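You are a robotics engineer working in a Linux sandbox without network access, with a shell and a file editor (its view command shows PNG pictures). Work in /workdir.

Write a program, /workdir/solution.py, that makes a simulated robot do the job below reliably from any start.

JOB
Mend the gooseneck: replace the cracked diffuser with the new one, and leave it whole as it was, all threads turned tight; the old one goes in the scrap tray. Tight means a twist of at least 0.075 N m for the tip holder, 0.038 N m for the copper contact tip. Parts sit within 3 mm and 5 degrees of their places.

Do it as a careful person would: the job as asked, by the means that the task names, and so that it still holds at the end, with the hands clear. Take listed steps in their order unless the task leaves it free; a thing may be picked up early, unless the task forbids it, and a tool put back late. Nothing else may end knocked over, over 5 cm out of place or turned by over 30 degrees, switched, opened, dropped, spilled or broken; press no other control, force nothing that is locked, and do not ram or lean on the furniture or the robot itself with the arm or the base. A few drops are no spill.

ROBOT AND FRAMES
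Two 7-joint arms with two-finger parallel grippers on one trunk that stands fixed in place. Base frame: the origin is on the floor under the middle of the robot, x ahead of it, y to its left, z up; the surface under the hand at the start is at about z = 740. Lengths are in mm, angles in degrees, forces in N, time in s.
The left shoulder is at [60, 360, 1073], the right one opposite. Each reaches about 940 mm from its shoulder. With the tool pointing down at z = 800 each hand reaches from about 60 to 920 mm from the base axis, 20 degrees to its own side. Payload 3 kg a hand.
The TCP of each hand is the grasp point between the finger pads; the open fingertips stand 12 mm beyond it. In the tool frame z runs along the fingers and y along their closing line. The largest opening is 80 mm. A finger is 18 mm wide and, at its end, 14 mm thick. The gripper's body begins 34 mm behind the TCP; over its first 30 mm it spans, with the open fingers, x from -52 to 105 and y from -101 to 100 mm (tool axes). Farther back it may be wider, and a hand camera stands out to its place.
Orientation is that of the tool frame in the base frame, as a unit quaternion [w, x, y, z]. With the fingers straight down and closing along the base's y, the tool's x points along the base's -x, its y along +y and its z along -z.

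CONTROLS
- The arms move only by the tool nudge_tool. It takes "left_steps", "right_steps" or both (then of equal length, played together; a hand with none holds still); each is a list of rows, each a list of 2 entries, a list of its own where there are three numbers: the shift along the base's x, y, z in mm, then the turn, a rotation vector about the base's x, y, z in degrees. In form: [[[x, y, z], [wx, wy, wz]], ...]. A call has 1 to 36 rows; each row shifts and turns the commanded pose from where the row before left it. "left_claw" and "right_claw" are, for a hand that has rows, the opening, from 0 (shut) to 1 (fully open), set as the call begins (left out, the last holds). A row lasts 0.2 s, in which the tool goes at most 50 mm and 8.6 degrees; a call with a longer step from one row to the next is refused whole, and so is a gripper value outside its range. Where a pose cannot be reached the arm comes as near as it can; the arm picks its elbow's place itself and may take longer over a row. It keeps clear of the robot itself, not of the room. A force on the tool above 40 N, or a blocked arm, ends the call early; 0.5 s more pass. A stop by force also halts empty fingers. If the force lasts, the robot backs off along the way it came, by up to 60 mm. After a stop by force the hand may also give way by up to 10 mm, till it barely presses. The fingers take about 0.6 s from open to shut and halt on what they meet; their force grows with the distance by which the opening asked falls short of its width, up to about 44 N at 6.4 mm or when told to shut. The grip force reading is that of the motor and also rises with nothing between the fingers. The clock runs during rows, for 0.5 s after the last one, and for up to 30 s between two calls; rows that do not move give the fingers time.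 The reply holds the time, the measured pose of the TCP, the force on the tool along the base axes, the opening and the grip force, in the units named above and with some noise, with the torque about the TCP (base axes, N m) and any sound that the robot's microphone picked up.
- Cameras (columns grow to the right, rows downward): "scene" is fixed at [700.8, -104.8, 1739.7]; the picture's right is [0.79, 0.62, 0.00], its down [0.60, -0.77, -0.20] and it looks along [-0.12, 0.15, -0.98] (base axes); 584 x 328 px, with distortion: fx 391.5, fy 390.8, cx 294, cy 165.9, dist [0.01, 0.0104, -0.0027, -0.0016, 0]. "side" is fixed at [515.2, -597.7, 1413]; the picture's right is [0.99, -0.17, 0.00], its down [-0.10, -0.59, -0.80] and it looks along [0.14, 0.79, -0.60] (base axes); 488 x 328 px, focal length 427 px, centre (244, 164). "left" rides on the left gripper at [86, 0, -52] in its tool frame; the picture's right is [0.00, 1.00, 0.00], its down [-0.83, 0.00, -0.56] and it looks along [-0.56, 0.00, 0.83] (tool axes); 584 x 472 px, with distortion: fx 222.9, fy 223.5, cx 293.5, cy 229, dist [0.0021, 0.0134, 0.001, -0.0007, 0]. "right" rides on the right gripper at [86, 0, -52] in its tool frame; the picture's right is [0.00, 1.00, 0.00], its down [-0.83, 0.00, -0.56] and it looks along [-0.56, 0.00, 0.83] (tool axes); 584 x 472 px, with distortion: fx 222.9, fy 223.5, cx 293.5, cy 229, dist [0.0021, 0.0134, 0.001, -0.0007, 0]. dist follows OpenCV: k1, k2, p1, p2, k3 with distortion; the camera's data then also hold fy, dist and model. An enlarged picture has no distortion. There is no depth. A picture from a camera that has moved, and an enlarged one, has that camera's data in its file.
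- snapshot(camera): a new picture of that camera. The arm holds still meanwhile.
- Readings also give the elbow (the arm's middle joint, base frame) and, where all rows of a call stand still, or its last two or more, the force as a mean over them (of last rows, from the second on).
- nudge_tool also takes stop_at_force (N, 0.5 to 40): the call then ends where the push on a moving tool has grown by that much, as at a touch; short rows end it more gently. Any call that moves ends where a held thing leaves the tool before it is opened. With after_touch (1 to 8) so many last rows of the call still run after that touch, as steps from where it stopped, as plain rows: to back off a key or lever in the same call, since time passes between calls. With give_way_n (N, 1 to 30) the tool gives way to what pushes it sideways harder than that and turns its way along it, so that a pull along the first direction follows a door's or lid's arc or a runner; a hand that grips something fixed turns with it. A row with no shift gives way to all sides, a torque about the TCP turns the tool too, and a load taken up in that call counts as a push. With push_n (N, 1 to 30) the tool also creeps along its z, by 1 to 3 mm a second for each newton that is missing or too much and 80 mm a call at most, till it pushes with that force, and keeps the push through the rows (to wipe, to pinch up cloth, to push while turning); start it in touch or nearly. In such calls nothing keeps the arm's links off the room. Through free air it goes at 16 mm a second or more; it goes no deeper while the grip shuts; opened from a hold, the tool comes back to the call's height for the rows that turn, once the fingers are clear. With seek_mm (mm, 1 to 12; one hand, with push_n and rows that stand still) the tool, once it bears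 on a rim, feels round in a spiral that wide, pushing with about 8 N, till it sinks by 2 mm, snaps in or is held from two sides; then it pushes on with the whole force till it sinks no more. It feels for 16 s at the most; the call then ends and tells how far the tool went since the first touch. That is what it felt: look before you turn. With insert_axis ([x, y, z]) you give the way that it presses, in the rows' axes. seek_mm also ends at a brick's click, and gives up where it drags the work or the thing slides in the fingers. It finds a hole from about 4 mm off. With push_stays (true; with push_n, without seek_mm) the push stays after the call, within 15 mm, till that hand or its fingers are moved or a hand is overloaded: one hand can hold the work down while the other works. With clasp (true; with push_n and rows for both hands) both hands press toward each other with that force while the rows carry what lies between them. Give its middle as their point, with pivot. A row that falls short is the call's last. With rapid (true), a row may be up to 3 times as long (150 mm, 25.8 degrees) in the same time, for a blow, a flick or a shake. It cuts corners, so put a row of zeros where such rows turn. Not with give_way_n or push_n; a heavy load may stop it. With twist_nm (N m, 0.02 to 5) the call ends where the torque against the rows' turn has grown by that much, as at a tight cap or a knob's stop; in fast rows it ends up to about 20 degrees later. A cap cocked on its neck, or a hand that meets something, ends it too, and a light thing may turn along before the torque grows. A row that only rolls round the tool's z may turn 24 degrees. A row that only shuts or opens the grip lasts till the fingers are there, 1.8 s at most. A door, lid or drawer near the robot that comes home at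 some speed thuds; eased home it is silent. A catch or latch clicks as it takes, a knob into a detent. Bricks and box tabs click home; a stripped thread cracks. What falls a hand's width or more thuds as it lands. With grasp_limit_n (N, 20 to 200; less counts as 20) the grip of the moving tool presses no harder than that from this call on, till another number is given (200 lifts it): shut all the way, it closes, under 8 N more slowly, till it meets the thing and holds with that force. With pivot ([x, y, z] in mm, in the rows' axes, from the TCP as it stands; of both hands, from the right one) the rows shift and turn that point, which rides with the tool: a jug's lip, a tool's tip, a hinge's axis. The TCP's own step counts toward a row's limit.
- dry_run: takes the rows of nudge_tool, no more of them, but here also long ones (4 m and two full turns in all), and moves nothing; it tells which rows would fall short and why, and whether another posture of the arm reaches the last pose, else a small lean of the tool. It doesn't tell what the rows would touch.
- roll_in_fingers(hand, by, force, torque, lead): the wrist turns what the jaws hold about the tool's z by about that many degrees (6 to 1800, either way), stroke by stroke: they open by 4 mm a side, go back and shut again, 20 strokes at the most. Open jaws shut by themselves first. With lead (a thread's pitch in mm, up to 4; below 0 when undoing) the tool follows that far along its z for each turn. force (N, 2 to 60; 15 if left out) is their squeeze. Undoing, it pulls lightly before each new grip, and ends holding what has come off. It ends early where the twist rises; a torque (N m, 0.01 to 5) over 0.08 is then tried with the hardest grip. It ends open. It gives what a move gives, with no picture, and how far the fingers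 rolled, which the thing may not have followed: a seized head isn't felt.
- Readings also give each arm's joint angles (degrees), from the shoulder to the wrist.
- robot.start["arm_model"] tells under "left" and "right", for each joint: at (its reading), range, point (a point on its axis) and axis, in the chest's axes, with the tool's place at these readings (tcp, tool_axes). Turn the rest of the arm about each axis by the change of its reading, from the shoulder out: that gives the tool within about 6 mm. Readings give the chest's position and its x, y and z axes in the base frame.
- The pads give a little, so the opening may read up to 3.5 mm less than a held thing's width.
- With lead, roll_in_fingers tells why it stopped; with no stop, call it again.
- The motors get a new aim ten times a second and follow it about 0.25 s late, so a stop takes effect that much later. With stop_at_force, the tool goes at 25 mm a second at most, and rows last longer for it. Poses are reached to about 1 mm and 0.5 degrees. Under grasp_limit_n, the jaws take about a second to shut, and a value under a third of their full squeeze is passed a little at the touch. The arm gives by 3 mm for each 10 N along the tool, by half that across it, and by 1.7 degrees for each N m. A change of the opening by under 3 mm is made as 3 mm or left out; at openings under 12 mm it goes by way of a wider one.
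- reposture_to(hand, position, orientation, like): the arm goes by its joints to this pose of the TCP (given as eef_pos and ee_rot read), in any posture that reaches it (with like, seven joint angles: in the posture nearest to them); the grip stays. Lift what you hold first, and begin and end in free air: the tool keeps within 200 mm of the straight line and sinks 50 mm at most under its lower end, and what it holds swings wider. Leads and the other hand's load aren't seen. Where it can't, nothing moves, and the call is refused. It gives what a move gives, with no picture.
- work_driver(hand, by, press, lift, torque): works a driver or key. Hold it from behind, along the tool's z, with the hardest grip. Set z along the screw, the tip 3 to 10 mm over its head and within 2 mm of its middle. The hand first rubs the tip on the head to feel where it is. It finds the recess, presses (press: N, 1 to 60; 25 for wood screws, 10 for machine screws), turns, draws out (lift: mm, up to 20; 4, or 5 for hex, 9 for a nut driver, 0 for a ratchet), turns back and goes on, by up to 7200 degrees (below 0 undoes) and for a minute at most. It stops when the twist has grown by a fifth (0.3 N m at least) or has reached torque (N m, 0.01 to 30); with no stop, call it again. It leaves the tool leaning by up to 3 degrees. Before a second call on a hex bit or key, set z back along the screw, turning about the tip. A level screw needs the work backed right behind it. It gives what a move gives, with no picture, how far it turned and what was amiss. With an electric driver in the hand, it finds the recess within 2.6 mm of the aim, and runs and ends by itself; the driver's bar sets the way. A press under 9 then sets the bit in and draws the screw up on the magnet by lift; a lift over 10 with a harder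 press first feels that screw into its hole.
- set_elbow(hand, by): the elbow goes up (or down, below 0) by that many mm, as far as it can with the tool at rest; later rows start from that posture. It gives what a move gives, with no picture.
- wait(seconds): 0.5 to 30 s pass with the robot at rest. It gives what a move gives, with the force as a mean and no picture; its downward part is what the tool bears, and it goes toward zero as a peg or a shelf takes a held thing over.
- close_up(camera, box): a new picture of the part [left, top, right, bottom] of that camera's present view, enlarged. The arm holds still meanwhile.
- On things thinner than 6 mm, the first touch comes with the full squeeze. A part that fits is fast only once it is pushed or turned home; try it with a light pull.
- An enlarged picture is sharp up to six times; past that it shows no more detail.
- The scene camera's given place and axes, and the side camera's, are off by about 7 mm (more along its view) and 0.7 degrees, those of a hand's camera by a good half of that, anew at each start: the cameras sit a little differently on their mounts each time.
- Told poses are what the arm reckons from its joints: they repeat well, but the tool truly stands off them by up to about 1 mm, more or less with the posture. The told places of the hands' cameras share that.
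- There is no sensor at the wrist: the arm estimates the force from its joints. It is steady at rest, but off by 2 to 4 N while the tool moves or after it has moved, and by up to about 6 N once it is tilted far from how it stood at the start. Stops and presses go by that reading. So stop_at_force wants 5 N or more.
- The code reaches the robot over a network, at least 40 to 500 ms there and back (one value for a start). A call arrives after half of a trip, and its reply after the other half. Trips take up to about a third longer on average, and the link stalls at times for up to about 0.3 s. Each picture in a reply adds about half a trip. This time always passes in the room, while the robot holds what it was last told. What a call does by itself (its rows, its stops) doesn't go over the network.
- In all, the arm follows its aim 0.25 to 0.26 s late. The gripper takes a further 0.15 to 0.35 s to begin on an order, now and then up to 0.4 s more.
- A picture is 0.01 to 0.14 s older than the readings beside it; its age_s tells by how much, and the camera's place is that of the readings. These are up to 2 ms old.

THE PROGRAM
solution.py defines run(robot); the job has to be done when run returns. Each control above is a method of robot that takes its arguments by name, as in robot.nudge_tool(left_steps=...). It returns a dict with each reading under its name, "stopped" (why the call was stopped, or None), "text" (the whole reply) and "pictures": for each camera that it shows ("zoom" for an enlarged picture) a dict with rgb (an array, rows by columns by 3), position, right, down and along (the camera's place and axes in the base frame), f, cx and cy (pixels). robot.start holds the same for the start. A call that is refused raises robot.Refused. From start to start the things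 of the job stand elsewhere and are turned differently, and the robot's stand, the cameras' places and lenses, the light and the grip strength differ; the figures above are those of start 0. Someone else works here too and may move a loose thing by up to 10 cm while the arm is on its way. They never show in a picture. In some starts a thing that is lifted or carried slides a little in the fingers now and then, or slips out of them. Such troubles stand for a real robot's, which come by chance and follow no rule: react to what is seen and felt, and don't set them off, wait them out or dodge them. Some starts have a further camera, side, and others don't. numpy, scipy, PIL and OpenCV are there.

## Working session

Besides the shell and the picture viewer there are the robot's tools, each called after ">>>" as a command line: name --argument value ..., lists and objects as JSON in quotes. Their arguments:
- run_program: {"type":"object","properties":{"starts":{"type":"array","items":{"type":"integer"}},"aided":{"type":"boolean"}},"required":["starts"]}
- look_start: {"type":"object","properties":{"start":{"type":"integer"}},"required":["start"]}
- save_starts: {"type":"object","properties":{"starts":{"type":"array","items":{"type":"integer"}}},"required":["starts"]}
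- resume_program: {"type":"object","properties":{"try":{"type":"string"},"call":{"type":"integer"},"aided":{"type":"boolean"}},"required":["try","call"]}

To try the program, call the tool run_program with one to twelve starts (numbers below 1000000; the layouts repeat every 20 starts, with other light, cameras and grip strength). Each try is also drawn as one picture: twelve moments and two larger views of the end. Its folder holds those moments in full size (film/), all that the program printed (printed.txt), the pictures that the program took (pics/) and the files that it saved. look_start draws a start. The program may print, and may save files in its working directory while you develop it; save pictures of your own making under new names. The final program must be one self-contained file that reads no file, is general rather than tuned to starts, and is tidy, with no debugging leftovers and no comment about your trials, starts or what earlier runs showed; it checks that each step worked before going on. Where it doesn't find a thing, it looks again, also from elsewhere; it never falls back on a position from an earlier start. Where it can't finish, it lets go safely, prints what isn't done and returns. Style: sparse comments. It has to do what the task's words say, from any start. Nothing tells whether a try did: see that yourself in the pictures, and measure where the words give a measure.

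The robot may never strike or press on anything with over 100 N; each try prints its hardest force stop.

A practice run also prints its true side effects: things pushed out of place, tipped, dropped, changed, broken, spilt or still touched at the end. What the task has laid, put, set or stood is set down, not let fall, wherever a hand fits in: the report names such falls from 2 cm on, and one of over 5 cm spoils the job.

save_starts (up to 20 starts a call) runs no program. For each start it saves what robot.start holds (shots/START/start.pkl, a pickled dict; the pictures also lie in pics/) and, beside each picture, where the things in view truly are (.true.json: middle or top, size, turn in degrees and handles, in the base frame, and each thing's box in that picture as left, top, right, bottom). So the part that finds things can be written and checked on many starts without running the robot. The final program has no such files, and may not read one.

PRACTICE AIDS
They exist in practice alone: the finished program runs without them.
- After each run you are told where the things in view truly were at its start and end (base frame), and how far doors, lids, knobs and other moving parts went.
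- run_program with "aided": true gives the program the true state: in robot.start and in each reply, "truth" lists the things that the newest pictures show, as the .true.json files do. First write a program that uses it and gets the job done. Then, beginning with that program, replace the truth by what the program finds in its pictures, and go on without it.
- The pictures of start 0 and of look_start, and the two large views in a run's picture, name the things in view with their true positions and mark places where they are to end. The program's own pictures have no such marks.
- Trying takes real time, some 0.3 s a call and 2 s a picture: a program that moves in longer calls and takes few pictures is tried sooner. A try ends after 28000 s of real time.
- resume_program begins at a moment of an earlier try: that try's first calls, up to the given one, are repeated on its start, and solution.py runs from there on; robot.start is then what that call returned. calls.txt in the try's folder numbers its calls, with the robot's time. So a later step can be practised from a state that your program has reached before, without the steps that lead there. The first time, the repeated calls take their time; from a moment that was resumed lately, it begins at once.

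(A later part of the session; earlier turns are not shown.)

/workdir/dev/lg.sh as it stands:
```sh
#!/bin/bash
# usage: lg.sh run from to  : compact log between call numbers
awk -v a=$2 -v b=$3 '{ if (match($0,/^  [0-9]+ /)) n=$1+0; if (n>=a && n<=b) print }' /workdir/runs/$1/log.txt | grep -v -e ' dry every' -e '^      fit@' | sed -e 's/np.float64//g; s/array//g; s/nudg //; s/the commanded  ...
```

>>> run_program --starts '[40,41,42,43,44,45,46,47,48,49]' --aided true

```text
start 40: the program ran to its end; ended at 762 s after 325 calls; force stops 1, the hardest at 40 N; side effects: none; picture: runs/026_start40/film.png
truly, at the start (base frame, mm): new diffuser middle [707.0, -142.0, 752.0], turned 175.0 degrees; copper contact tip middle [660.0, -60.0, 906.0], turned -90.0 degrees; copper gas nozzle middle [660.0, -60.0, 879.0], turned -90.0 degrees; scrap tray inside top [680.0, 210.0, 744.0], turned -90.0 degrees; scrap tray middle [680.0, 210.0, 755.0], turned -90.0 degrees
truly, at the end (base frame, mm): new diffuser middle [660.0, -60.0, 867.0], turned 23.0 degrees; copper gas nozzle middle [660.0, -60.0, 879.0], turned -90.0 degrees; cracked diffuser middle [678.0, 209.0, 756.0], turned -90.0 degrees; scrap tray inside top [680.0, 210.0, 744.0], turned -90.0 degrees
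[72] the right arm was stopped or fell short
[325] The gooseneck is mended.

start 41: the program ran to its end; ended at 723 s after 346 calls; force stops 0; side effects: none; picture: runs/026_start41/film.png
truly, at the start (base frame, mm): new diffuser middle [685.0, -264.0, 752.0], turned 176.0 degrees; copper contact tip middle [710.0, -160.0, 906.0], turned -90.0 degrees; copper gas nozzle middle [710.0, -160.0, 879.0], turned -90.0 degrees; scrap tray inside top [730.0, 110.0, 744.0], turned -90.0 degrees
truly, at the end (base frame, mm): new diffuser middle [710.0, -160.0, 867.0], turned 152.0 degrees; copper gas nozzle middle [710.0, -160.0, 879.0], turned -109.0 degrees; cracked diffuser middle [730.0, 109.0, 756.0], turned 23.0 degrees; scrap tray inside top [730.0, 110.0, 744.0], turned -90.0 degrees
[346] The gooseneck is mended.

start 42: the program ran to its end; ended at 621 s after 264 calls; force stops 0; side effects: none; picture: runs/026_start42/film.png
truly, at the start (base frame, mm): new diffuser middle [790.0, -61.0, 752.0], turned 135.0 degrees; copper contact tip middle [660.0, -60.0, 906.0], turned -90.0 degrees; copper gas nozzle middle [660.0, -60.0, 879.0], turned -90.0 degrees; scrap tray inside top [680.0, 210.0, 744.0], turned -90.0 degrees; scrap tray middle [680.0, 210.0, 755.0], turned -90.0 degrees
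truly, at the end (base frame, mm): new diffuser middle [660.0, -60.0, 867.0], turned 23.0 degrees; copper contact tip middle [660.0, -60.0, 906.0], turned -88.0 degrees; copper gas nozzle middle [660.0, -60.0, 879.0], turned -90.0 degrees; cracked diffuser middle [679.0, 208.0, 756.0], turned 130.0 degrees; scrap tray inside top [680.0, 210.0, 744.0], turned -90.0 degrees
[264] The gooseneck is mended.

start 43: the program ran to its end; ended at 702 s after 306 calls; force stops 0; side effects: none; picture: runs/026_start43/film.png
truly, at the start (base frame, mm): new diffuser middle [696.0, -171.0, 752.0], turned -63.0 degrees; copper contact tip middle [710.0, -10.0, 906.0], turned -90.0 degrees; copper gas nozzle middle [710.0, -10.0, 879.0], turned -90.0 degrees; scrap tray inside top [730.0, 260.0, 744.0], turned -90.0 degrees
truly, at the end (base frame, mm): new diffuser middle [710.0, -10.0, 867.0], turned 148.0 degrees; copper contact tip middle [710.0, -10.0, 906.0], turned -38.0 degrees; copper gas nozzle middle [710.0, -10.0, 879.0], turned -77.0 degrees; cracked diffuser middle [727.0, 261.0, 756.0], turned -90.0 degrees; scrap tray inside top [730.0, 260.0, 744.0], turned -90.0 degrees
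[306] The gooseneck is mended.

start 44: the program ran to its end; ended at 1766 s after 1251 calls; force stops 3, the hardest at 40 N; side effects: tn holder on the floor; tn tip on the floor; picture: runs/026_start44/film.png
truly, at the start (base frame, mm): new diffuser middle [801.0, -158.0, 752.0], turned -151.0 degrees; copper contact tip middle [660.0, -60.0, 906.0], turned -90.0 degrees; copper gas nozzle middle [660.0, -60.0, 879.0], turned -90.0 degrees; scrap tray inside top [680.0, 210.0, 744.0], turned -90.0 degrees
truly, at the end (base frame, mm): new diffuser middle [660.0, -60.0, 867.0], turned -170.0 degrees; copper gas nozzle middle [585.0, -261.0, 782.0], turned -80.0 degrees; cracked diffuser middle [679.0, 210.0, 756.0], turned -90.0 degrees; scrap tray inside top [680.0, 210.0, 744.0], turned -90.0 degrees
[68] the right arm was stopped or fell short
[149] the right arm was stopped or fell short
[253] the right arm was stopped or fell short
[1250] the tip holder is nowhere to be seen
[1251] Not done: screw the tip holder tight; tighten the contact tip; push the nozzle home; see that the cracked diffuser is still in the tray.

start 45: the program ran to its end; ended at 793 s after 334 calls; force stops 0; side effects: none; picture: runs/026_start45/film.png
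truly, at the start (base frame, mm): new diffuser middle [528.0, 10.0, 752.0], turned 157.0 degrees; copper contact tip middle [660.0, 40.0, 906.0], turned -90.0 degrees; copper gas nozzle middle [660.0, 40.0, 879.0], turned -90.0 degrees; scrap tray inside top [680.0, 310.0, 744.0], turned -90.0 degrees
truly, at the end (base frame, mm): new diffuser middle [660.0, 40.0, 867.0], turned 90.0 degrees; copper gas nozzle middle [660.0, 40.0, 879.0], turned 166.0 degrees; cracked diffuser middle [677.0, 311.0, 756.0], turned -90.0 degrees; scrap tray inside top [680.0, 310.0, 744.0], turned -90.0 degrees
[334] The gooseneck is mended.

start 46: the program ran to its end; ended at 653 s after 285 calls; force stops 0; side effects: none; picture: runs/026_start46/film.png
truly, at the start (base frame, mm): new diffuser middle [804.0, -120.0, 752.0], turned -120.0 degrees; copper contact tip middle [660.0, -160.0, 906.0], turned -90.0 degrees; copper gas nozzle middle [660.0, -160.0, 879.0], turned -90.0 degrees; scrap tray inside top [680.0, 110.0, 744.0], turned -90.0 degrees; scrap tray middle [680.0, 110.0, 755.0], turned -90.0 degrees
truly, at the end (base frame, mm): new diffuser middle [660.0, -160.0, 867.0], turned -140.0 degrees; copper contact tip middle [660.0, -160.0, 906.0], turned -70.0 degrees; copper gas nozzle middle [660.0, -160.0, 879.0], turned -98.0 degrees; cracked diffuser middle [678.0, 110.0, 756.0], turned -90.0 degrees; scrap tray inside top [680.0, 110.0, 744.0], turned -90.0 degrees
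[285] The gooseneck is mended.

start 47: the program ran to its end; ended at 692 s after 246 calls; force stops 1, the hardest at 40 N; side effects: none; picture: runs/026_start47/film.png
truly, at the start (base frame, mm): new diffuser middle [710.0, -161.0, 752.0], turned 128.0 degrees; copper contact tip middle [660.0, -60.0, 906.0], turned -90.0 degrees; copper gas nozzle middle [660.0, -60.0, 879.0], turned -90.0 degrees; scrap tray inside top [680.0, 210.0, 744.0], turned -90.0 degrees; scrap tray middle [680.0, 210.0, 755.0], turned -90.0 degrees
truly, at the end (base frame, mm): new diffuser middle [660.0, -60.0, 867.0], turned -13.0 degrees; copper gas nozzle middle [661.0, -60.0, 879.0], turned -106.0 degrees; cracked diffuser middle [678.0, 209.0, 756.0], turned -90.0 degrees; scrap tray inside top [680.0, 210.0, 744.0], turned -90.0 degrees
[85] the right arm was stopped or fell short
[246] The gooseneck is mended.

start 48: the program ran to its end; ended at 1083 s after 1064 calls; force stops 0; side effects: none; picture: runs/026_start48/film.png
truly, at the start (base frame, mm): new diffuser middle [805.0, -206.0, 752.0], turned 79.0 degrees; copper contact tip middle [660.0, -60.0, 906.0], turned -90.0 degrees; copper gas nozzle middle [660.0, -60.0, 879.0], turned -90.0 degrees; scrap tray inside top [680.0, 210.0, 744.0], turned -90.0 degrees; scrap tray middle [680.0, 210.0, 755.0], turned -90.0 degrees
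truly, at the end (base frame, mm): new diffuser middle [660.0, -54.0, 757.0], turned 81.0 degrees; tip holder middle [486.0, -109.0, 749.0], turned 153.0 degrees; copper contact tip middle [486.0, -109.0, 767.0], turned 153.0 degrees; copper gas nozzle middle [586.0, -260.0, 782.0], turned -80.0 degrees; cracked diffuser middle [679.0, 211.0, 756.0], turned -91.0 degrees; scrap tray inside top [680.0, 210.0, 744.0], turned -90.0 degrees
[585] the fingers do not get down beside the new diffuser
[979] the right arm was stopped or fell short
[993] the right arm was stopped or fell short
[1007] the right arm was stopped or fell short
[1021] the right arm was stopped or fell short
[1035] the right arm was stopped or fell short
[1049] the right arm was stopped or fell short
[1063] the right arm was stopped or fell short
[1064] Not done: fit the new diffuser; screw the tip holder tight; tighten the contact tip; push the nozzle home; see that the cracked diffuser is still in the tray.

start 49: the program ran to its end; ended at 988 s after 486 calls; force stops 0; side effects: tn worn was dropped, not set down; pressed on wall ribs with the arm or base; picture: runs/026_start49/film.png
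truly, at the start (base frame, mm): new diffuser middle [531.0, -268.0, 752.0], turned 61.0 degrees; copper contact tip middle [660.0, -60.0, 906.0], turned -90.0 degrees; copper gas nozzle middle [660.0, -60.0, 879.0], turned -90.0 degrees; scrap tray inside top [680.0, 210.0, 744.0], turned -90.0 degrees; scrap tray middle [680.0, 210.0, 755.0], turned -90.0 degrees
truly, at the end (base frame, mm): new diffuser middle [531.0, -268.0, 752.0], turned 61.0 degrees; tip holder middle [535.0, -160.0, 749.0], turned 110.0 degrees; copper contact tip middle [535.0, -160.0, 767.0], turned 110.0 degrees; copper gas nozzle middle [735.0, -259.0, 782.0], turned -80.0 degrees; cracked diffuser middle [694.0, 159.0, 756.0], turned -90.0 degrees; scrap tray inside top [681.0, 205.0, 744.0], turned -91.0 degrees
[135] the fingers missed the cracked diffuser
[145] the fingers missed the cracked diffuser
[155] the fingers missed the cracked diffuser
[165] the fingers missed the cracked diffuser
[194] the fingers missed the cracked diffuser
[204] the fingers missed the cracked diffuser
[223] the fingers missed the cracked diffuser
[252] the fingers missed the cracked diffuser
[471] the left arm was stopped or fell short
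[472] the left arm was stopped or fell short
[473] the left arm was stopped or fell short
[474] the left arm was stopped or fell short
[475] the left arm was stopped or fell short
[476] the left arm was stopped or fell short
[477] the left arm was stopped or fell short
[478] the left arm was stopped or fell short
[479] the left arm was stopped or fell short
[480] the left arm was stopped or fell short
[481] the left arm was stopped or fell short
[482] the left arm was stopped or fell short
[483] the left arm was stopped or fell short
[484] the left arm was stopped or fell short
[485] the left arm was stopped or fell short
[486] Not done: put the cracked diffuser in the scrap tray; fit the new diffuser; screw the tip holder tight; tighten the contact tip; push the nozzle home; see that the cracked diffuser is still in the tray.
```

```bash
cd /workdir && for s in 40 41 42 43 44 45 46 47 48 49; do echo "== $s"; awk '{ if (match($0,/^  [0-9]+ /)) n=$1+0; if ($0 ~ /@@ DROP|^!!!/) print n, $0 }' runs/026_start$s/log.txt | cut -c1-110 | uniq -f1 | head -20; done; cat /tmp/m1.txt
```

```text
== 40
69 @@ DROP tip holder [  0.3    0.12 168.2 ]
72 !!! the right arm was stopped or fell short
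74 !!! the tip holder slipped out of the fingers
138 @@ DROP new diffuser [ 25.3  -44.68 190.7 ]
140 !!! the new diffuser slipped out of the fingers
201 @@ DROP new diffuser [ 16.8  -38.68 191.4 ]
203 !!! the new diffuser slipped out of the fingers
295 @@ DROP nozzle [ -74.8  -199.68   61.4 ]
325 !!! The gooseneck is mended.
== 41
54 @@ DROP nozzle [ -50.08 -275.03  244.1 ]
56 !!! the nozzle slipped out of the fingers
83 @@ DROP tip holder [-100.78 -198.63  175.1 ]
85 !!! the tip holder slipped out of the fingers
132 @@ DROP cracked diffuser [ -3.48 208.47 249.  ]
134 !!! the cracked diffuser slipped out of the fingers
166 @@ DROP cracked diffuser [ 18.52 269.57 176.1 ]
168 !!! the cracked diffuser slipped out of the fingers
346 !!! The gooseneck is mended.
== 42
48 @@ DROP nozzle [ -5.14 -14.32 286.5 ]
50 !!! the nozzle slipped out of the fingers
68 @@ DROP tip holder [ -98.04 -192.82  208.9 ]
70 !!! the tip holder slipped out of the fingers
93 @@ DROP cracked diffuser [  1.86  13.88 195.6 ]
95 !!! the cracked diffuser slipped out of the fingers
264 !!! The gooseneck is mended.
== 43
123 !!! the new diffuser slipped out of the fingers
171 @@ DROP new diffuser [  0.15 -44.04 191.2 ]
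173 !!! the new diffuser slipped out of the fingers
306 !!! The gooseneck is mended.
== 44
65 @@ DROP tip holder [ -0.68   0.57 170.7 ]
68 !!! the right arm was stopped or fell short
70 !!! the tip holder slipped out of the fingers
149 !!! the right arm was stopped or fell short
169 @@ DROP tip holder [-175.88  -50.33  209.2 ]
171 !!! the tip holder slipped out of the fingers
253 !!! the right arm was stopped or fell short
1244 !!! the tip holder is nowhere to be seen
1251 !!! Not done: screw the tip holder tight; tighten the contact tip; push the nozzle home; see that the cra
== 45
55 @@ DROP nozzle [ -76.21 -200.33  243.6 ]
57 !!! the nozzle slipped out of the fingers
78 @@ DROP tip holder [ -0.21  -0.73 171.8 ]
82 !!! the tip holder slipped out of the fingers
147 @@ DROP new diffuser [-65.81 -14.53 191.8 ]
149 !!! the new diffuser slipped out of the fingers
192 @@ DROP tip holder [ 25.19 -50.13 208.8 ]
194 !!! the tip holder slipped out of the fingers
334 !!! The gooseneck is mended.
== 46
75 @@ DROP tip holder [-176.43  -49.63  197.2 ]
77 !!! the tip holder slipped out of the fingers
206 @@ DROP nozzle [-15.43 -39.43 285.5 ]
208 !!! the nozzle slipped out of the fingers
285 !!! The gooseneck is mended.
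== 47
47 @@ DROP nozzle [ -6.76 -13.83 286.4 ]
49 !!! the nozzle slipped out of the fingers
66 @@ DROP tip holder [ -0.66   0.57 169.7 ]
70 !!! the tip holder slipped out of the fingers
82 @@ DROP tip holder [ -0.96   0.97 169.5 ]
85 !!! the right arm was stopped or fell short
87 !!! the tip holder slipped out of the fingers
246 !!! The gooseneck is mended.
== 48
65 @@ DROP tip holder [ -1.     0.56 171.7 ]
69 !!! the tip holder slipped out of the fingers
81 @@ DROP tip holder [ -1.1   -1.44 176.4 ]
85 !!! the tip holder slipped out of the fingers
164 @@ DROP new diffuser [ 35.1  -20.94 191.6 ]
166 !!! the new diffuser slipped out of the fingers
217 @@ DROP new diffuser [  99.6  -254.54  192.4 ]
219 !!! the new diffuser slipped out of the fingers
585 !!! the fingers do not get down beside the new diffuser
979 !!! the right arm was stopped or fell short
1064 !!! Not done: fit the new diffuser; screw the tip holder tight; tighten the contact tip; push the nozzle 
== 49
114 @@ DROP cracked diffuser [ 29.89 196.54 244.5 ]
116 !!! the cracked diffuser slipped out of the fingers
135 !!! the fingers missed the cracked diffuser
471 !!! the left arm was stopped or fell short
486 !!! Not done: put the cracked diffuser in the scrap tray; fit the new diffuser; screw the tip holder tight
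5 OK 301 drops 4 sweeps 1 [] 
6 OK 286 drops 4 sweeps 0 [] 
7 FAIL 180 drops 4 sweeps 0 ['Not done: screw the tip holder tight; tighten the contact tip; push the nozzle home; see that the cracked diffuser is still in the tray.', 'no hand can get at the tip holder'] {'nozzle': (array([-104.89,    9.01,  753.45]), array([0.71, 0.7 , 0.  ])), 'tip holder': (arr
8 OK 331 drops 4 sweeps 0 [] 
9 OK 319 drops 4 sweeps 1 [] 
10 OK 300 drops 4 sweeps 0 [] 
11 OK 282 drops 4 sweeps 0 [] 
12 OK 322 drops 4 sweeps 0 [] 
13 OK 333 drops 4 sweeps 0 [] 
14 OK 298 drops 4 sweeps 1 [] 
15 FAIL 257 drops 4 sweeps 2 ['Not done: push the nozzle home; see that the cracked diffuser is still in the tray.', 'no hand can get at the nozzle'] {'nozzle': (array([ 41.65,  55.97, 753.45]), array([ 0.94, -0.34,  0.  ])), 'tip holder': (array([  0. ,   0. , 879.5]), array([0., 0., 1.])), 'cracke
16 OK 327 drops 4 sweeps 1 [] 
17 OK 323 drops 4 sweeps 0 [] 
18 OK 374 drops 4 sweeps 2 [] 
19 OK 291 drops 4 sweeps 0 [] 
20 OK 257 drops 4 sweeps 0 [] 
21 FAIL 275 drops 4 sweeps 0 ['Not done: push the nozzle home; see that the cracked diffuser is still in the tray.', 'no hand can get at the nozzle'] {'nozzle': (array([141.95,  -9.05, 753.45]), array([-0.9 ,  0.44,  0.  ])), 'tip holder': (array([  0. ,   0. , 879.5]), array([0., 0., 1.])), 'cracke
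22 OK 423 drops 4 sweeps 0 ['Not done: put the cracked diffuser in the scrap tray.', 'no hand can get at the cracked diffuser'] 
23 OK 633 drops 4 sweeps 0 ['the tip holder is not to be had straight in the fingers'] 
24 OK 259 drops 4 sweeps 0 [] 
25 OK 326 drops 4 sweeps 1 [] 
26 OK 857 drops 4 sweeps 0 ['the tip holder is not to be had straight in the fingers'] 
27 OK 279 drops 4 sweeps 0 [] 
28 OK 333 drops 4 sweeps 0 [] 
29 OK 311 drops 4 sweeps 0 [] 
30 OK 290 drops 4 sweeps 0 [] 
```

```bash
cd /workdir && dev/lg.sh 026_start40 62 76 230; echo; dev/lg.sh 026_start44 60 70 230; echo; dev/lg.sh 026_start47 76 87 230
```

```text
 63 t99 r force=8.0 [660.5, -59.2, 903.7] y9.8 p0.2 F[1.2, 0.3, -0.1] w38.8 g0 
 64 t100 r [660.5, -59.2, 903.8] y9.8 p0.2 F[1.2, 0.2, -0.1] w38.8 g0 
 65 t101 r [659.7, -59.5, 903.9] y9.8 p0.2 F[1.9, 0.6, -0.9] w38.8 g0 
 66 t102 r force=8.0 [660.0, -59.7, 896.4] y9.8 p0.2 F[0.8, 0.9, 0.0] w38.8 g0 
 67 t170 roll r by=-1800.0 lead=-1.0 force=25.0 [660.4, -59.7, 898.9] y-120.4 p-0.6 F[0.3, 0.3, -1.9] w23.8 g0 fingers rolled: -950.0
 68 t216 roll r by=-1800.0 lead=-1.0 force=25.0 [660.0, -59.2, 906.1] y-120.3 p-0.7 F[0.7, 0.9, -2.0] w13.7 g23 fingers rolled: -540.0 | stopped: it has come off its thread and is still held
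 69 t217 r [660.3, -59.4, 909.2] y-120.3 p-0.7 F[0.1, 1.5, -1.9] w13.7 g23 
@@ DROP tip holder [ 0.3 0.12 168.2 ]
 70 t218 r _claw=0.25 [660.4, -59.9, 916.1] y-120.3 p-0.7 F[-1.3, 0.6, -1.8] w19.8 g0 
 71 t220 r _claw=0.0 [660.4, -59.9, 916.1] y-120.3 p-0.7 F[-1.3, 0.6, -1.8] w8.9 g37 
 72 t221 r [659.2, -61.5, 927.0] y-120.4 p-0.4 F[1.0, 0.9, -0.5] w8.2 g37 row 1 : the force on the tool passed its limit at 40 N (the readings are from after the stop); 
!!! the right arm was stopped or fell short
 73 t222 r [658.6, -61.3, 949.5] y-120.3 p-0.3 F[0.6, 0.7, -1.4] w0.0 g29 row 1 : the held thing left the tool; 
 74 t224 wait r conds=0.5 [658.6, -61.3, 949.4] y-120.3 p-0.3 F[0.6, 0.6, -2.0] w0.0 g29 
!!! the tip holder slipped out of the fingers
 75 t225 r [658.4, -61.2, 1006.2] y-120.3 p-0.3 F[0.5, 1.2, -3.1] w0.0 g29 
 76 t227 wait r conds=2.0 [658.4, -61.0, 1005.9] y-120.3 p-0.3 F[0.3, 0.9, -3.2] w0.0 g29 

 61 t99 r force=8.0 [660.0, -60.7, 902.5] y10.1 p0.2 F[0.4, -0.2, 0.6] w38.8 g0 
 62 t100 r force=8.0 [660.3, -60.7, 895.7] y10.1 p0.2 F[0.8, -0.1, 1.1] w38.8 g0 
 63 t168 roll r by=-1800.0 lead=-1.0 force=25.0 [660.6, -59.8, 897.7] y-120.1 p0.5 F[-0.6, -0.5, -0.4] w24.7 g0 fingers rolled: -950.0
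 64 t212 roll r by=-1800.0 lead=-1.0 force=25.0 [659.8, -60.2, 905.1] y-120.0 p0.6 F[-0.6, 1.0, -0.8] w13.7 g23 fingers rolled: -540.0 | stopped: it has come off its thread and is still held
 65 t214 r [659.6, -60.2, 911.2] y-120.0 p0.6 F[-0.5, 0.7, -1.9] w13.7 g46 
@@ DROP tip holder [ -0.68 0.57 170.7 ]
 66 t215 r _claw=0.25 [660.1, -60.2, 918.5] y-120.0 p0.6 F[-0.4, 0.0, -0.9] w19.4 g0 
 67 t217 r _claw=0.0 [660.4, -60.5, 918.5] y-120.1 p0.6 F[1.5, -0.8, -0.5] w8.7 g46 
 68 t218 r [659.2, -61.4, 927.1] y-120.1 p0.8 F[3.6, 0.5, -2.4] w8.0 g46 row 1 : the force on the tool passed its limit at 40 N (the readings are from after the stop); 
!!! the right arm was stopped or fell short
 69 t219 r [658.2, -61.7, 949.9] y-120.1 p1.1 F[0.0, -0.6, 1.0] w0.0 g31 row 1 : the held thing left the tool; 
 70 t220 wait r conds=0.5 [658.3, -61.8, 949.8] y-120.1 p1.1 F[-0.1, -0.6, 0.9] w0.0 g31 
!!! the tip holder slipped out of the fingers

 76 t235 r _claw=0.49 [660.3, -60.4, 1004.7] y-20.0 p-0.1 F[-0.1, -0.6, -1.4] w38.5 g0 
 77 t237 r [659.6, -60.2, 952.7] y-19.9 p-0.1 F[-0.9, 0.3, -0.1] w38.5 g0 
 REC tip holder True 0.90  foot_h 143.6 TRUE [660.0, -60.0, 892.0] tilt 0
 79 t240 r force=8.0 [660.1, -60.3, 906.7] y-19.9 p-0.1 F[0.8, -0.8, 0.0] w38.5 g0 
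 80 t241 r force=8.0 [659.7, -60.1, 898.5] y-19.9 p-0.1 F[0.0, -0.5, -0.3] w38.5 g0 
 81 t286 roll r by=-1800.0 lead=-1.0 force=25.0 [659.0, -58.9, 906.3] y-120.0 p-0.3 F[-0.3, 0.8, -1.3] w15.1 g24 fingers rolled: -560.0 | stopped: it has come off its thread and is still held
 82 t287 r [659.0, -58.9, 909.0] y-120.0 p-0.3 F[0.3, 0.8, -1.1] w15.1 g24 
@@ DROP tip holder [ -0.96 0.97 169.5 ]
 83 t288 r _claw=0.26 [658.9, -59.0, 916.3] y-120.0 p-0.3 F[-0.6, 0.8, -1.2] w21.2 g0 
 84 t290 r _claw=0.0 [659.3, -59.2, 916.2] y-120.0 p-0.3 F[-0.3, 0.3, -1.2] w8.6 g38 
 85 t291 r [659.1, -60.3, 924.1] y-120.0 p-0.1 F[3.5, -1.2, -4.1] w8.3 g37 row 1 : the force on the tool passed its limit at 40 N (the readings are from after the stop); 
!!! the right arm was stopped or fell short
 86 t293 r [658.6, -61.4, 949.2] y-120.0 p0.1 F[0.3, -0.1, -0.4] w0.0 g29 row 1 : the held thing left the tool; 
 87 t294 wait r conds=0.5 [658.5, -61.1, 949.3] y-120.0 p0.1 F[0.5, 0.3, 0.0] w0.0 g29 
!!! the tip holder slipped out of the fingers
```

```bash
cd /workdir && dev/lg.sh 026_start44 132 262 220 | grep -v 'REC.*False'
```

```text
 132 t330 r [802.1, -159.2, 931.7] y19.9 p-0.1 F[-0.2, -0.6, -0.3] w17.9 g46 
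 133 t332 r [660.7, -60.4, 932.8] y-0.1 p0.3 F[0.8, -0.9, -0.3] w17.9 g46 
 HELD new diffuser True [ 0.14 -0.38 16.29] lean 0.7 foot-post [ 0.38 0.09 176.01] TRUE [660.0, -60.0, 928.0] tilt 0
 135 t334 r force=8.0 [660.1, -60.7, 911.9] y-0.0 p0.6 F[-1.3, -0.3, 0.6] w17.9 g46 
 HELD new diffuser True [ 0.06 -0.06 15.72] lean 0.5 foot-post [ -0.09 -0.12 155.68] TRUE [659.0, -60.0, 908.0] tilt 1
 137 t336 r force=7.0 [660.2, -60.6, 898.3] y-0.0 p0.6 F[0.2, -0.3, 1.1] w17.9 g46 
 HELD new diffuser True [ 0.07 -0.21 15.79] lean 0.5 foot-post [ 0. -0.13 142.01] TRUE [659.0, -60.0, 894.0] tilt 1
 139 t340 r force=7.0 [660.4, -60.6, 870.8] y-0.0 p0.6 F[1.0, -0.8, 2.3] w17.9 g46 row 10 : TOUCH; 
 OFFER new diffuser 114.51
 140 t341 r _claw=0.53 [659.5, -60.7, 870.6] y-0.0 p0.6 F[-0.1, -0.9, 1.3] w42.9 g0 
 141 t343 r [659.4, -60.7, 909.5] y-0.0 p0.6 F[-0.6, -0.1, -0.5] w42.9 g0 
 REC new diffuser True 0.92  foot_h 114.6 TRUE [660.0, -60.0, 867.0] tilt 0
=== STEP 142 ['screw the tip holder tight']
 143 t345 r [659.6, -61.0, 1005.2] y0.0 p0.6 F[-0.4, -1.0, -0.7] w42.9 g0 
 144 t347 r _claw=1.0 [595.9, -82.5, 1005.4] y27.7 p0.2 F[1.4, -0.1, 0.4] w80.2 g0 
 REC tip holder True 0.84  foot_h 18.9 TRUE [622.0, -78.0, 758.0] tilt 118
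 WAY right tip holder None
 WAY left tip holder None
 WAY right tip holder ((-22.87), ([606.78, -74.75, 755.66]), 15, 15, 50, ([-90., 0., 0.]))
 147 t358 r _claw=0.62 [607.1, -74.6, 1005.7] y15.0 p14.7 F[0.1, -1.9, 0.7] w50.2 g0 
 148 t369 r force=8.0 [606.2, -74.0, 755.4] y15.0 p15.0 F[-0.8, -1.8, 1.9] w50.2 g0 
 149 t370 r _claw=0.0 [605.2, -82.1, 755.3] y14.8 p14.7 F[1.7, -0.3, 1.6] w15.6 g0 row 1 : the force on the tool passed its limit at 40 N (the readings are from after the stop); 
!!! the right arm was stopped or fell short
 150 t372 r _claw=0.3 [605.0, -83.6, 754.6] y14.7 p14.5 F[1.3, -0.4, 2.0] w23.6 g0 
 151 t374 r [604.9, -83.4, 1004.7] y14.6 p14.7 F[0.3, -2.7, -0.1] w23.6 g0 
 152 t375 r _claw=1.0 [596.1, -81.9, 1005.8] y27.4 p-0.4 F[0.3, -0.3, 0.5] w79.4 g0 
 REC tip holder True 0.83  foot_h 19.5 TRUE [625.0, -76.0, 758.0] tilt 113
 WAY right tip holder None
 154 t380 r [419.6, -480.6, 1131.0] y0.3 p0.1 F[0.1, 0.1, 0.1] w79.4 g0 
 WAY left tip holder ((129.07), ([610.45, -81.76, 758.47]), 19.43, 32, (41.9), ([0., 0., 0.]))
 156 t386 l _claw=0.52 [610.9, -81.4, 1006.2] y19.5 p32.2 F[0.3, 0.5, -0.9] w42.2 g0 
 157 t395 l force=8.0 [610.9, -81.4, 795.9] y19.6 p32.0 F[-0.4, 0.8, -2.0] w42.2 g0 
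 REC tip holder True 0.87  foot_h 20.2 TRUE [625.0, -76.0, 758.0] tilt 113
 159 t397 l force=8.0 [611.9, -79.9, 766.5] y19.6 p32.0 F[0.2, 0.9, -1.7] w42.2 g0 
 160 t398 l [612.0, -79.7, 766.8] y19.6 p32.0 F[0.0, 1.0, -1.9] w42.2 g0 
 161 t399 l force=8.0 [612.2, -79.3, 758.8] y19.6 p32.0 F[0.1, 0.9, -2.2] w42.2 g0 
 162 t401 l _claw=0.0 [612.2, -79.7, 759.0] y19.6 p32.0 F[0.1, -0.2, -2.3] w14.8 g46 
 163 t403 l [612.2, -79.4, 778.7] y19.6 p32.0 F[-0.4, 1.7, -2.9] w14.8 g46 
 164 t404 l [611.7, -79.0, 949.9] y19.5 p31.6 F[-0.7, 0.6, -2.0] w14.8 g46 
 165 t409 l [486.3, -111.2, 949.5] y-49.8 p0.3 F[-0.8, 0.7, -1.6] w14.4 g46 
 HELD tip holder True [-19.81 0.65 11.63] lean -81.5 foot-post [-160.93 -67.01 197.46] TRUE [492.0, -119.0, 940.0] tilt 82
 WAY left tip holder ((6.31), ([ 483.82, -112.1 , 756.01]), 30, (16.0), 32.4, ([0., 0., 0.]))
 169 t412 l [484.4, -111.1, 949.7] y-10.4 p0.1 F[-0.8, -0.7, -0.7] w14.4 g46 
@@ DROP tip holder [-175.88 -50.33 209.2 ]
 170 t413 l _claw=0.26 [484.4, -111.8, 949.6] y5.7 p0.1 F[-1.1, -1.0, 0.2] w20.5 g0 heard: thud
 171 t415 l _claw=0.0 [484.4, -111.8, 949.6] y5.6 p0.1 F[-1.1, -1.0, 0.0] w0.0 g35 
!!! the tip holder slipped out of the fingers
 172 t416 l [484.3, -111.5, 1005.0] y5.7 p0.1 F[-0.9, 0.2, -2.0] w0.0 g36 
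 173 t419 wait r conds=2.0 [419.9, -480.3, 1130.6] y0.3 p-0.0 F[0.6, 0.1, 0.3] w79.4 g0 
 174 t422 l [419.3, 479.5, 1131.3] y0.2 p-0.0 F[-0.6, 0.0, -0.8] w0.0 g35 
 175 t425 r _claw=1.0 [467.4, -121.6, 1100.2] y29.8 p-0.0 F[-0.6, -1.1, 0.2] w79.4 g0 
 REC tip holder True 0.83  foot_h 8.8 TRUE [482.0, -121.0, 748.0] tilt 97
 178 t428 r _claw=1.0 [450.6, -130.7, 1004.7] y30.7 p0.0 F[0.3, 0.0, 1.5] w79.4 g0 
 REC tip holder True 0.81  foot_h 7.8 TRUE [482.0, -121.0, 748.0] tilt 97
 WAY right tip holder None
 WAY left tip holder None
 WAY right tip holder ((-64.67), ([ 469.53, -120.64, 753.31]), 30, 0, 48, ([-90., 0., 0.]))
 181 t432 r _claw=0.6 [469.9, -121.1, 1006.0] y29.9 p0.2 F[-0.3, 0.1, 0.8] w47.5 g0 
 182 t443 r force=8.0 [469.8, -120.2, 753.8] y29.9 p-0.1 F[-1.2, -0.1, 1.7] w47.5 g0 
 183 t445 r _claw=0.0 [469.8, -120.3, 753.8] y29.9 p-0.1 F[-1.2, 0.0, 1.6] w13.3 g46 
 184 t449 r force=8.0 [380.6, -119.7, 755.2] y29.9 p-0.1 F[0.6, -0.6, -0.1] w13.3 g46 
 185 t451 r _claw=0.6 [380.6, -119.8, 755.2] y29.9 p-0.1 F[0.7, -0.6, 0.1] w48.3 g0 
 186 t453 r [380.0, -119.8, 1005.5] y29.9 p-0.2 F[-0.4, -0.7, -0.7] w48.3 g0 
 187 t455 r _claw=1.0 [365.3, -131.7, 1005.1] y36.8 p0.1 F[0.6, -0.1, 1.2] w80.2 g0 
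 REC tip holder True 0.82  foot_h 8.8 TRUE [391.0, -108.0, 748.0] tilt 98
 WAY right tip holder ((61.55), ([ 381.87, -115.15, 753.17]), 34.44, 0, (41.9), ([0., 0., 0.]))
 190 t457 r _claw=0.52 [381.5, -115.3, 1006.1] y34.6 p0.3 F[-0.8, -1.0, 0.6] w42.2 g0 
 191 t459 r [382.0, -115.1, 785.7] y34.4 p-0.1 F[0.1, 1.0, 0.9] w42.2 g0 
 REC tip holder True 0.88  foot_h 8.4 TRUE [391.0, -108.0, 748.0] tilt 98
 193 t462 r force=8.0 [383.7, -114.2, 760.5] y34.4 p-0.1 F[0.9, 0.7, 2.2] w42.2 g0 
 194 t463 r force=8.0 [383.7, -114.1, 752.6] y34.4 p-0.2 F[0.3, 0.4, 0.7] w42.2 g0 
 195 t464 r _claw=0.0 [383.7, -114.2, 752.6] y34.4 p-0.3 F[0.4, 0.5, 0.6] w14.8 g46 
 196 t466 r [384.0, -114.2, 772.4] y34.4 p-0.1 F[-1.0, -1.1, -1.0] w14.8 g46 
 197 t468 r [383.5, -114.9, 949.5] y34.4 p-0.3 F[-0.4, -0.2, -0.6] w14.8 g46 
 198 t471 r [736.2, -210.2, 949.8] y10.0 p0.0 F[0.2, -0.6, -0.3] w14.8 g46 
 HELD tip holder True [-19.57 -0.54 3.44] lean -97.9 foot-post [ 95.29 -146.55 205.86] TRUE [745.0, -208.0, 946.0] tilt 98
 WAY right tip holder ((6.78), ([ 736.47, -211.69, 755. ]), -60, (-6.0), 32.8, ([0., 0., 0.]))
 202 t475 r [735.6, -212.3, 950.1] y-60.0 p-6.1 F[0.5, 0.6, -1.0] w14.8 g46 
 203 t477 r [736.7, -211.4, 811.4] y-59.8 p-6.1 F[0.2, 0.0, 0.8] w14.8 g46 
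 204 t483 r force=6.0 [736.4, -211.8, 753.9] y-59.8 p-6.1 F[0.3, 0.6, 0.5] w14.8 g46 row 22 : TOUCH; 
 205 t484 r _claw=0.41 [736.4, -211.7, 753.9] y-59.8 p-6.1 F[0.3, 0.6, 0.9] w33.1 g0 
 206 t486 r [736.4, -211.3, 779.0] y-59.8 p-6.1 F[-0.1, -0.9, -0.4] w33.1 g0 
 207 t488 r [736.3, -211.8, 1005.5] y-59.8 p-6.1 F[0.8, 0.3, -0.3] w33.1 g0 
 REC tip holder True 0.90  foot_h 8.7 TRUE [740.0, -218.0, 748.0] tilt 98
 209 t492 r _claw=1.0 [714.7, -211.1, 1005.4] y12.5 p0.2 F[0.7, -0.6, 0.8] w80.2 g0 
 REC tip holder True 0.85  foot_h 8.2 TRUE [740.0, -218.0, 748.0] tilt 98
 WAY right tip holder None
 WAY left tip holder None
 WAY right tip holder ((-56.32), ([ 733.1 , -208.47, 753.77]), 15, 0, 53, ([ 34.44, -83.15, 0. ]))
 212 t496 r _claw=0.66 [733.0, -209.1, 1005.9] y15.1 p-0.2 F[-0.1, 0.0, -0.6] w52.8 g0 
 213 t507 r force=8.0 [732.7, -207.9, 753.6] y15.1 p-0.2 F[0.1, 0.2, 1.5] w52.8 g0 
 214 t513 r _claw=0.0 [732.5, -208.2, 753.7] y15.1 p0.1 F[0.1, 0.8, 1.3] w41.0 g46 
 215 t517 r force=8.0 [767.8, -291.6, 755.1] y15.1 p0.1 F[-1.7, 0.9, 0.3] w41.0 g46 
 216 t519 r _claw=0.66 [767.7, -291.4, 755.1] y15.1 p0.1 F[-1.8, 0.9, 0.6] w53.2 g0 
 217 t521 r [766.7, -291.5, 1005.9] y15.1 p0.1 F[0.7, -0.4, 0.6] w53.2 g0 
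 218 t523 r _claw=1.0 [748.4, -293.5, 1005.5] y5.5 p0.0 F[-0.4, -0.9, -1.6] w80.2 g0 
 REC tip holder True 0.84  foot_h 8.2 TRUE [776.0, -299.0, 748.0] tilt 98
 WAY right tip holder None
 WAY left tip holder None
 WAY right tip holder ((-58.54), ([ 769.06, -289.68, 753.75]), 0, 0, 54, ([ 34.44, -83.15, 0. ]))
 221 t527 r _claw=0.68 [768.7, -290.5, 1005.0] y-0.5 p-0.1 F[-0.2, -0.7, 0.1] w54.0 g0 
 222 t538 r force=8.0 [769.3, -288.9, 754.5] y0.2 p0.2 F[-0.6, 0.2, 0.8] w54.0 g0 
 223 t540 r _claw=0.0 [769.1, -289.2, 754.2] y0.2 p0.1 F[-0.5, -0.2, 1.0] w14.8 g45 
 224 t544 r force=8.0 [803.6, -372.7, 755.8] y0.2 p0.1 F[-0.8, 0.5, 0.6] w13.3 g46 
 225 t546 r _claw=0.68 [803.6, -372.7, 755.7] y0.2 p0.1 F[-0.6, 0.3, 0.4] w54.0 g0 
 226 t548 r [803.8, -372.8, 1006.3] y0.2 p0.2 F[1.2, 0.2, -0.5] w54.0 g0 
 227 t550 r _claw=1.0 [783.3, -372.4, 1005.0] y-0.8 p0.0 F[0.7, 0.0, 0.9] w79.8 g0 
 REC tip holder True 0.82  foot_h 7.6 TRUE [816.0, -368.0, 748.0] tilt 98
 WAY right tip holder None
 WAY left tip holder None
 WAY right tip holder ((-62.19), ([ 804.07, -369.54, 753.2 ]), 0, 0, 30, ([ 34.44, -83.15, 0. ]))
 230 t554 r _claw=0.38 [804.2, -369.9, 1005.5] y-0.1 p0.0 F[-0.4, 0.1, 0.8] w30.0 g0 
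 231 t564 r force=8.0 [804.1, -369.1, 753.0] y-0.1 p0.0 F[-0.6, 0.3, 1.3] w30.0 g0 
 232 t566 r _claw=0.0 [804.0, -369.3, 752.9] y-0.1 p0.0 F[-0.6, 0.1, 1.0] w14.8 g46 
 233 t571 r force=8.0 [838.1, -452.8, 754.5] y-0.1 p-0.1 F[-0.7, 0.7, -0.3] w14.8 g46 
 234 t572 r _claw=0.38 [838.2, -452.7, 754.8] y-0.1 p0.0 F[-0.9, 0.2, -0.1] w30.0 g0 
 235 t574 r [838.8, -453.1, 1005.3] y-0.1 p0.0 F[-0.1, -1.0, -0.5] w30.0 g0 
 236 t576 r _claw=1.0 [818.1, -450.1, 1006.5] y-6.7 p-0.1 F[0.2, -0.2, 0.8] w79.8 g0 
 REC tip holder True 0.81  foot_h 8.1 TRUE [851.0, -452.0, 748.0] tilt 98
 WAY right tip holder None
 WAY left tip holder None
 WAY right tip holder ((-59.80), ([ 839.04, -452.7 , 755.73]), 0, 15, 28, ([ 34.44, -83.15, 0. ]))
 239 t580 r _claw=0.35 [838.6, -453.3, 1005.1] y0.2 p15.3 F[0.7, -0.3, 1.7] w27.7 g0 
 240 t591 r force=8.0 [839.4, -452.4, 755.6] y-0.3 p14.7 F[1.3, -0.6, 2.2] w27.7 g0 
 241 t593 r _claw=0.0 [839.4, -452.5, 755.8] y-0.3 p14.8 F[1.3, -0.5, 2.0] w14.8 g46 
 242 t597 r force=8.0 [872.9, -535.3, 757.7] y-0.3 p14.7 F[-0.1, 0.7, 1.4] w14.8 g46 
 243 t599 r _claw=0.35 [873.0, -535.7, 758.0] y-0.2 p14.8 F[-0.2, 0.1, 1.1] w27.7 g0 
 244 t601 r [873.2, -536.0, 1004.9] y-0.2 p14.7 F[0.4, -1.6, 0.3] w27.7 g0 
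 245 t603 r _claw=1.0 [828.5, -525.9, 1005.2] y-12.2 p0.0 F[-0.1, -0.7, 0.1] w79.8 g0 
 REC tip holder True 0.80  foot_h 8.8 TRUE [885.0, -534.0, 748.0] tilt 98
 WAY right tip holder ((39.84), ([ 867.46, -535.01, 756.04]), 0.03, 32, (41.9), ([0., 0., 0.]))
 248 t606 r _claw=0.52 [867.6, -534.5, 1006.1] y0.4 p31.9 F[0.3, -2.1, 1.7] w41.8 g0 
 249 t608 r [867.8, -535.0, 785.6] y-0.1 p32.2 F[0.8, -1.6, 2.4] w41.8 g0 
 REC tip holder True 0.89  foot_h 9.1 TRUE [885.0, -534.0, 748.0] tilt 98
 251 t610 r force=8.0 [869.7, -535.2, 763.5] y-0.3 p32.2 F[-0.3, -2.6, 2.1] w41.8 g0 
 252 t612 r force=8.0 [869.8, -535.2, 757.7] y-0.1 p32.2 F[0.1, -2.3, 3.2] w41.8 g0 
 253 t613 r _claw=0.0 [869.2, -535.8, 760.2] y-0.2 p32.0 F[1.5, -1.3, 2.2] w0.0 g36 row 2 : the force on the tool passed its limit at 40 N (the readings are from after the stop); 
!!! the right arm was stopped or fell short
 254 t616 r [869.6, -536.2, 1005.0] y-0.1 p32.0 F[0.3, -2.9, 1.7] w0.0 g36 
 255 t618 r _claw=1.0 [830.5, -525.0, 1006.0] y-11.9 p0.0 F[-0.2, -0.1, 1.4] w79.8 g0 
 REC tip holder True 0.82  foot_h 8.3 TRUE [903.0, -535.0, 748.0] tilt 98
 WAY right tip holder None
 WAY left tip holder None
 WAY right tip holder ((-53.63), ([ 889.92, -534.66, 756.73]), -15, 32, 35, ([ -0., -90., 0.]))
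 258 t622 r _claw=0.44 [889.2, -534.7, 1006.1] y-15.1 p31.9 F[-1.4, -2.2, 2.8] w35.0 g0 
 259 t633 r force=8.0 [890.4, -535.0, 756.4] y-15.1 p32.4 F[0.7, -1.6, 3.1] w35.0 g0 
 260 t634 r _claw=0.0 [890.3, -535.0, 756.4] y-15.2 p32.4 F[0.7, -1.6, 3.7] w14.8 g46 
 261 t639 r force=8.0 [890.3, -624.3, 757.8] y-15.0 p32.3 F[0.5, -0.9, 2.1] w14.8 g46 
 262 t640 r _claw=0.44 [890.3, -624.2, 757.8] y-15.2 p32.3 F[0.6, -0.9, 2.1] w34.6 g0 
```

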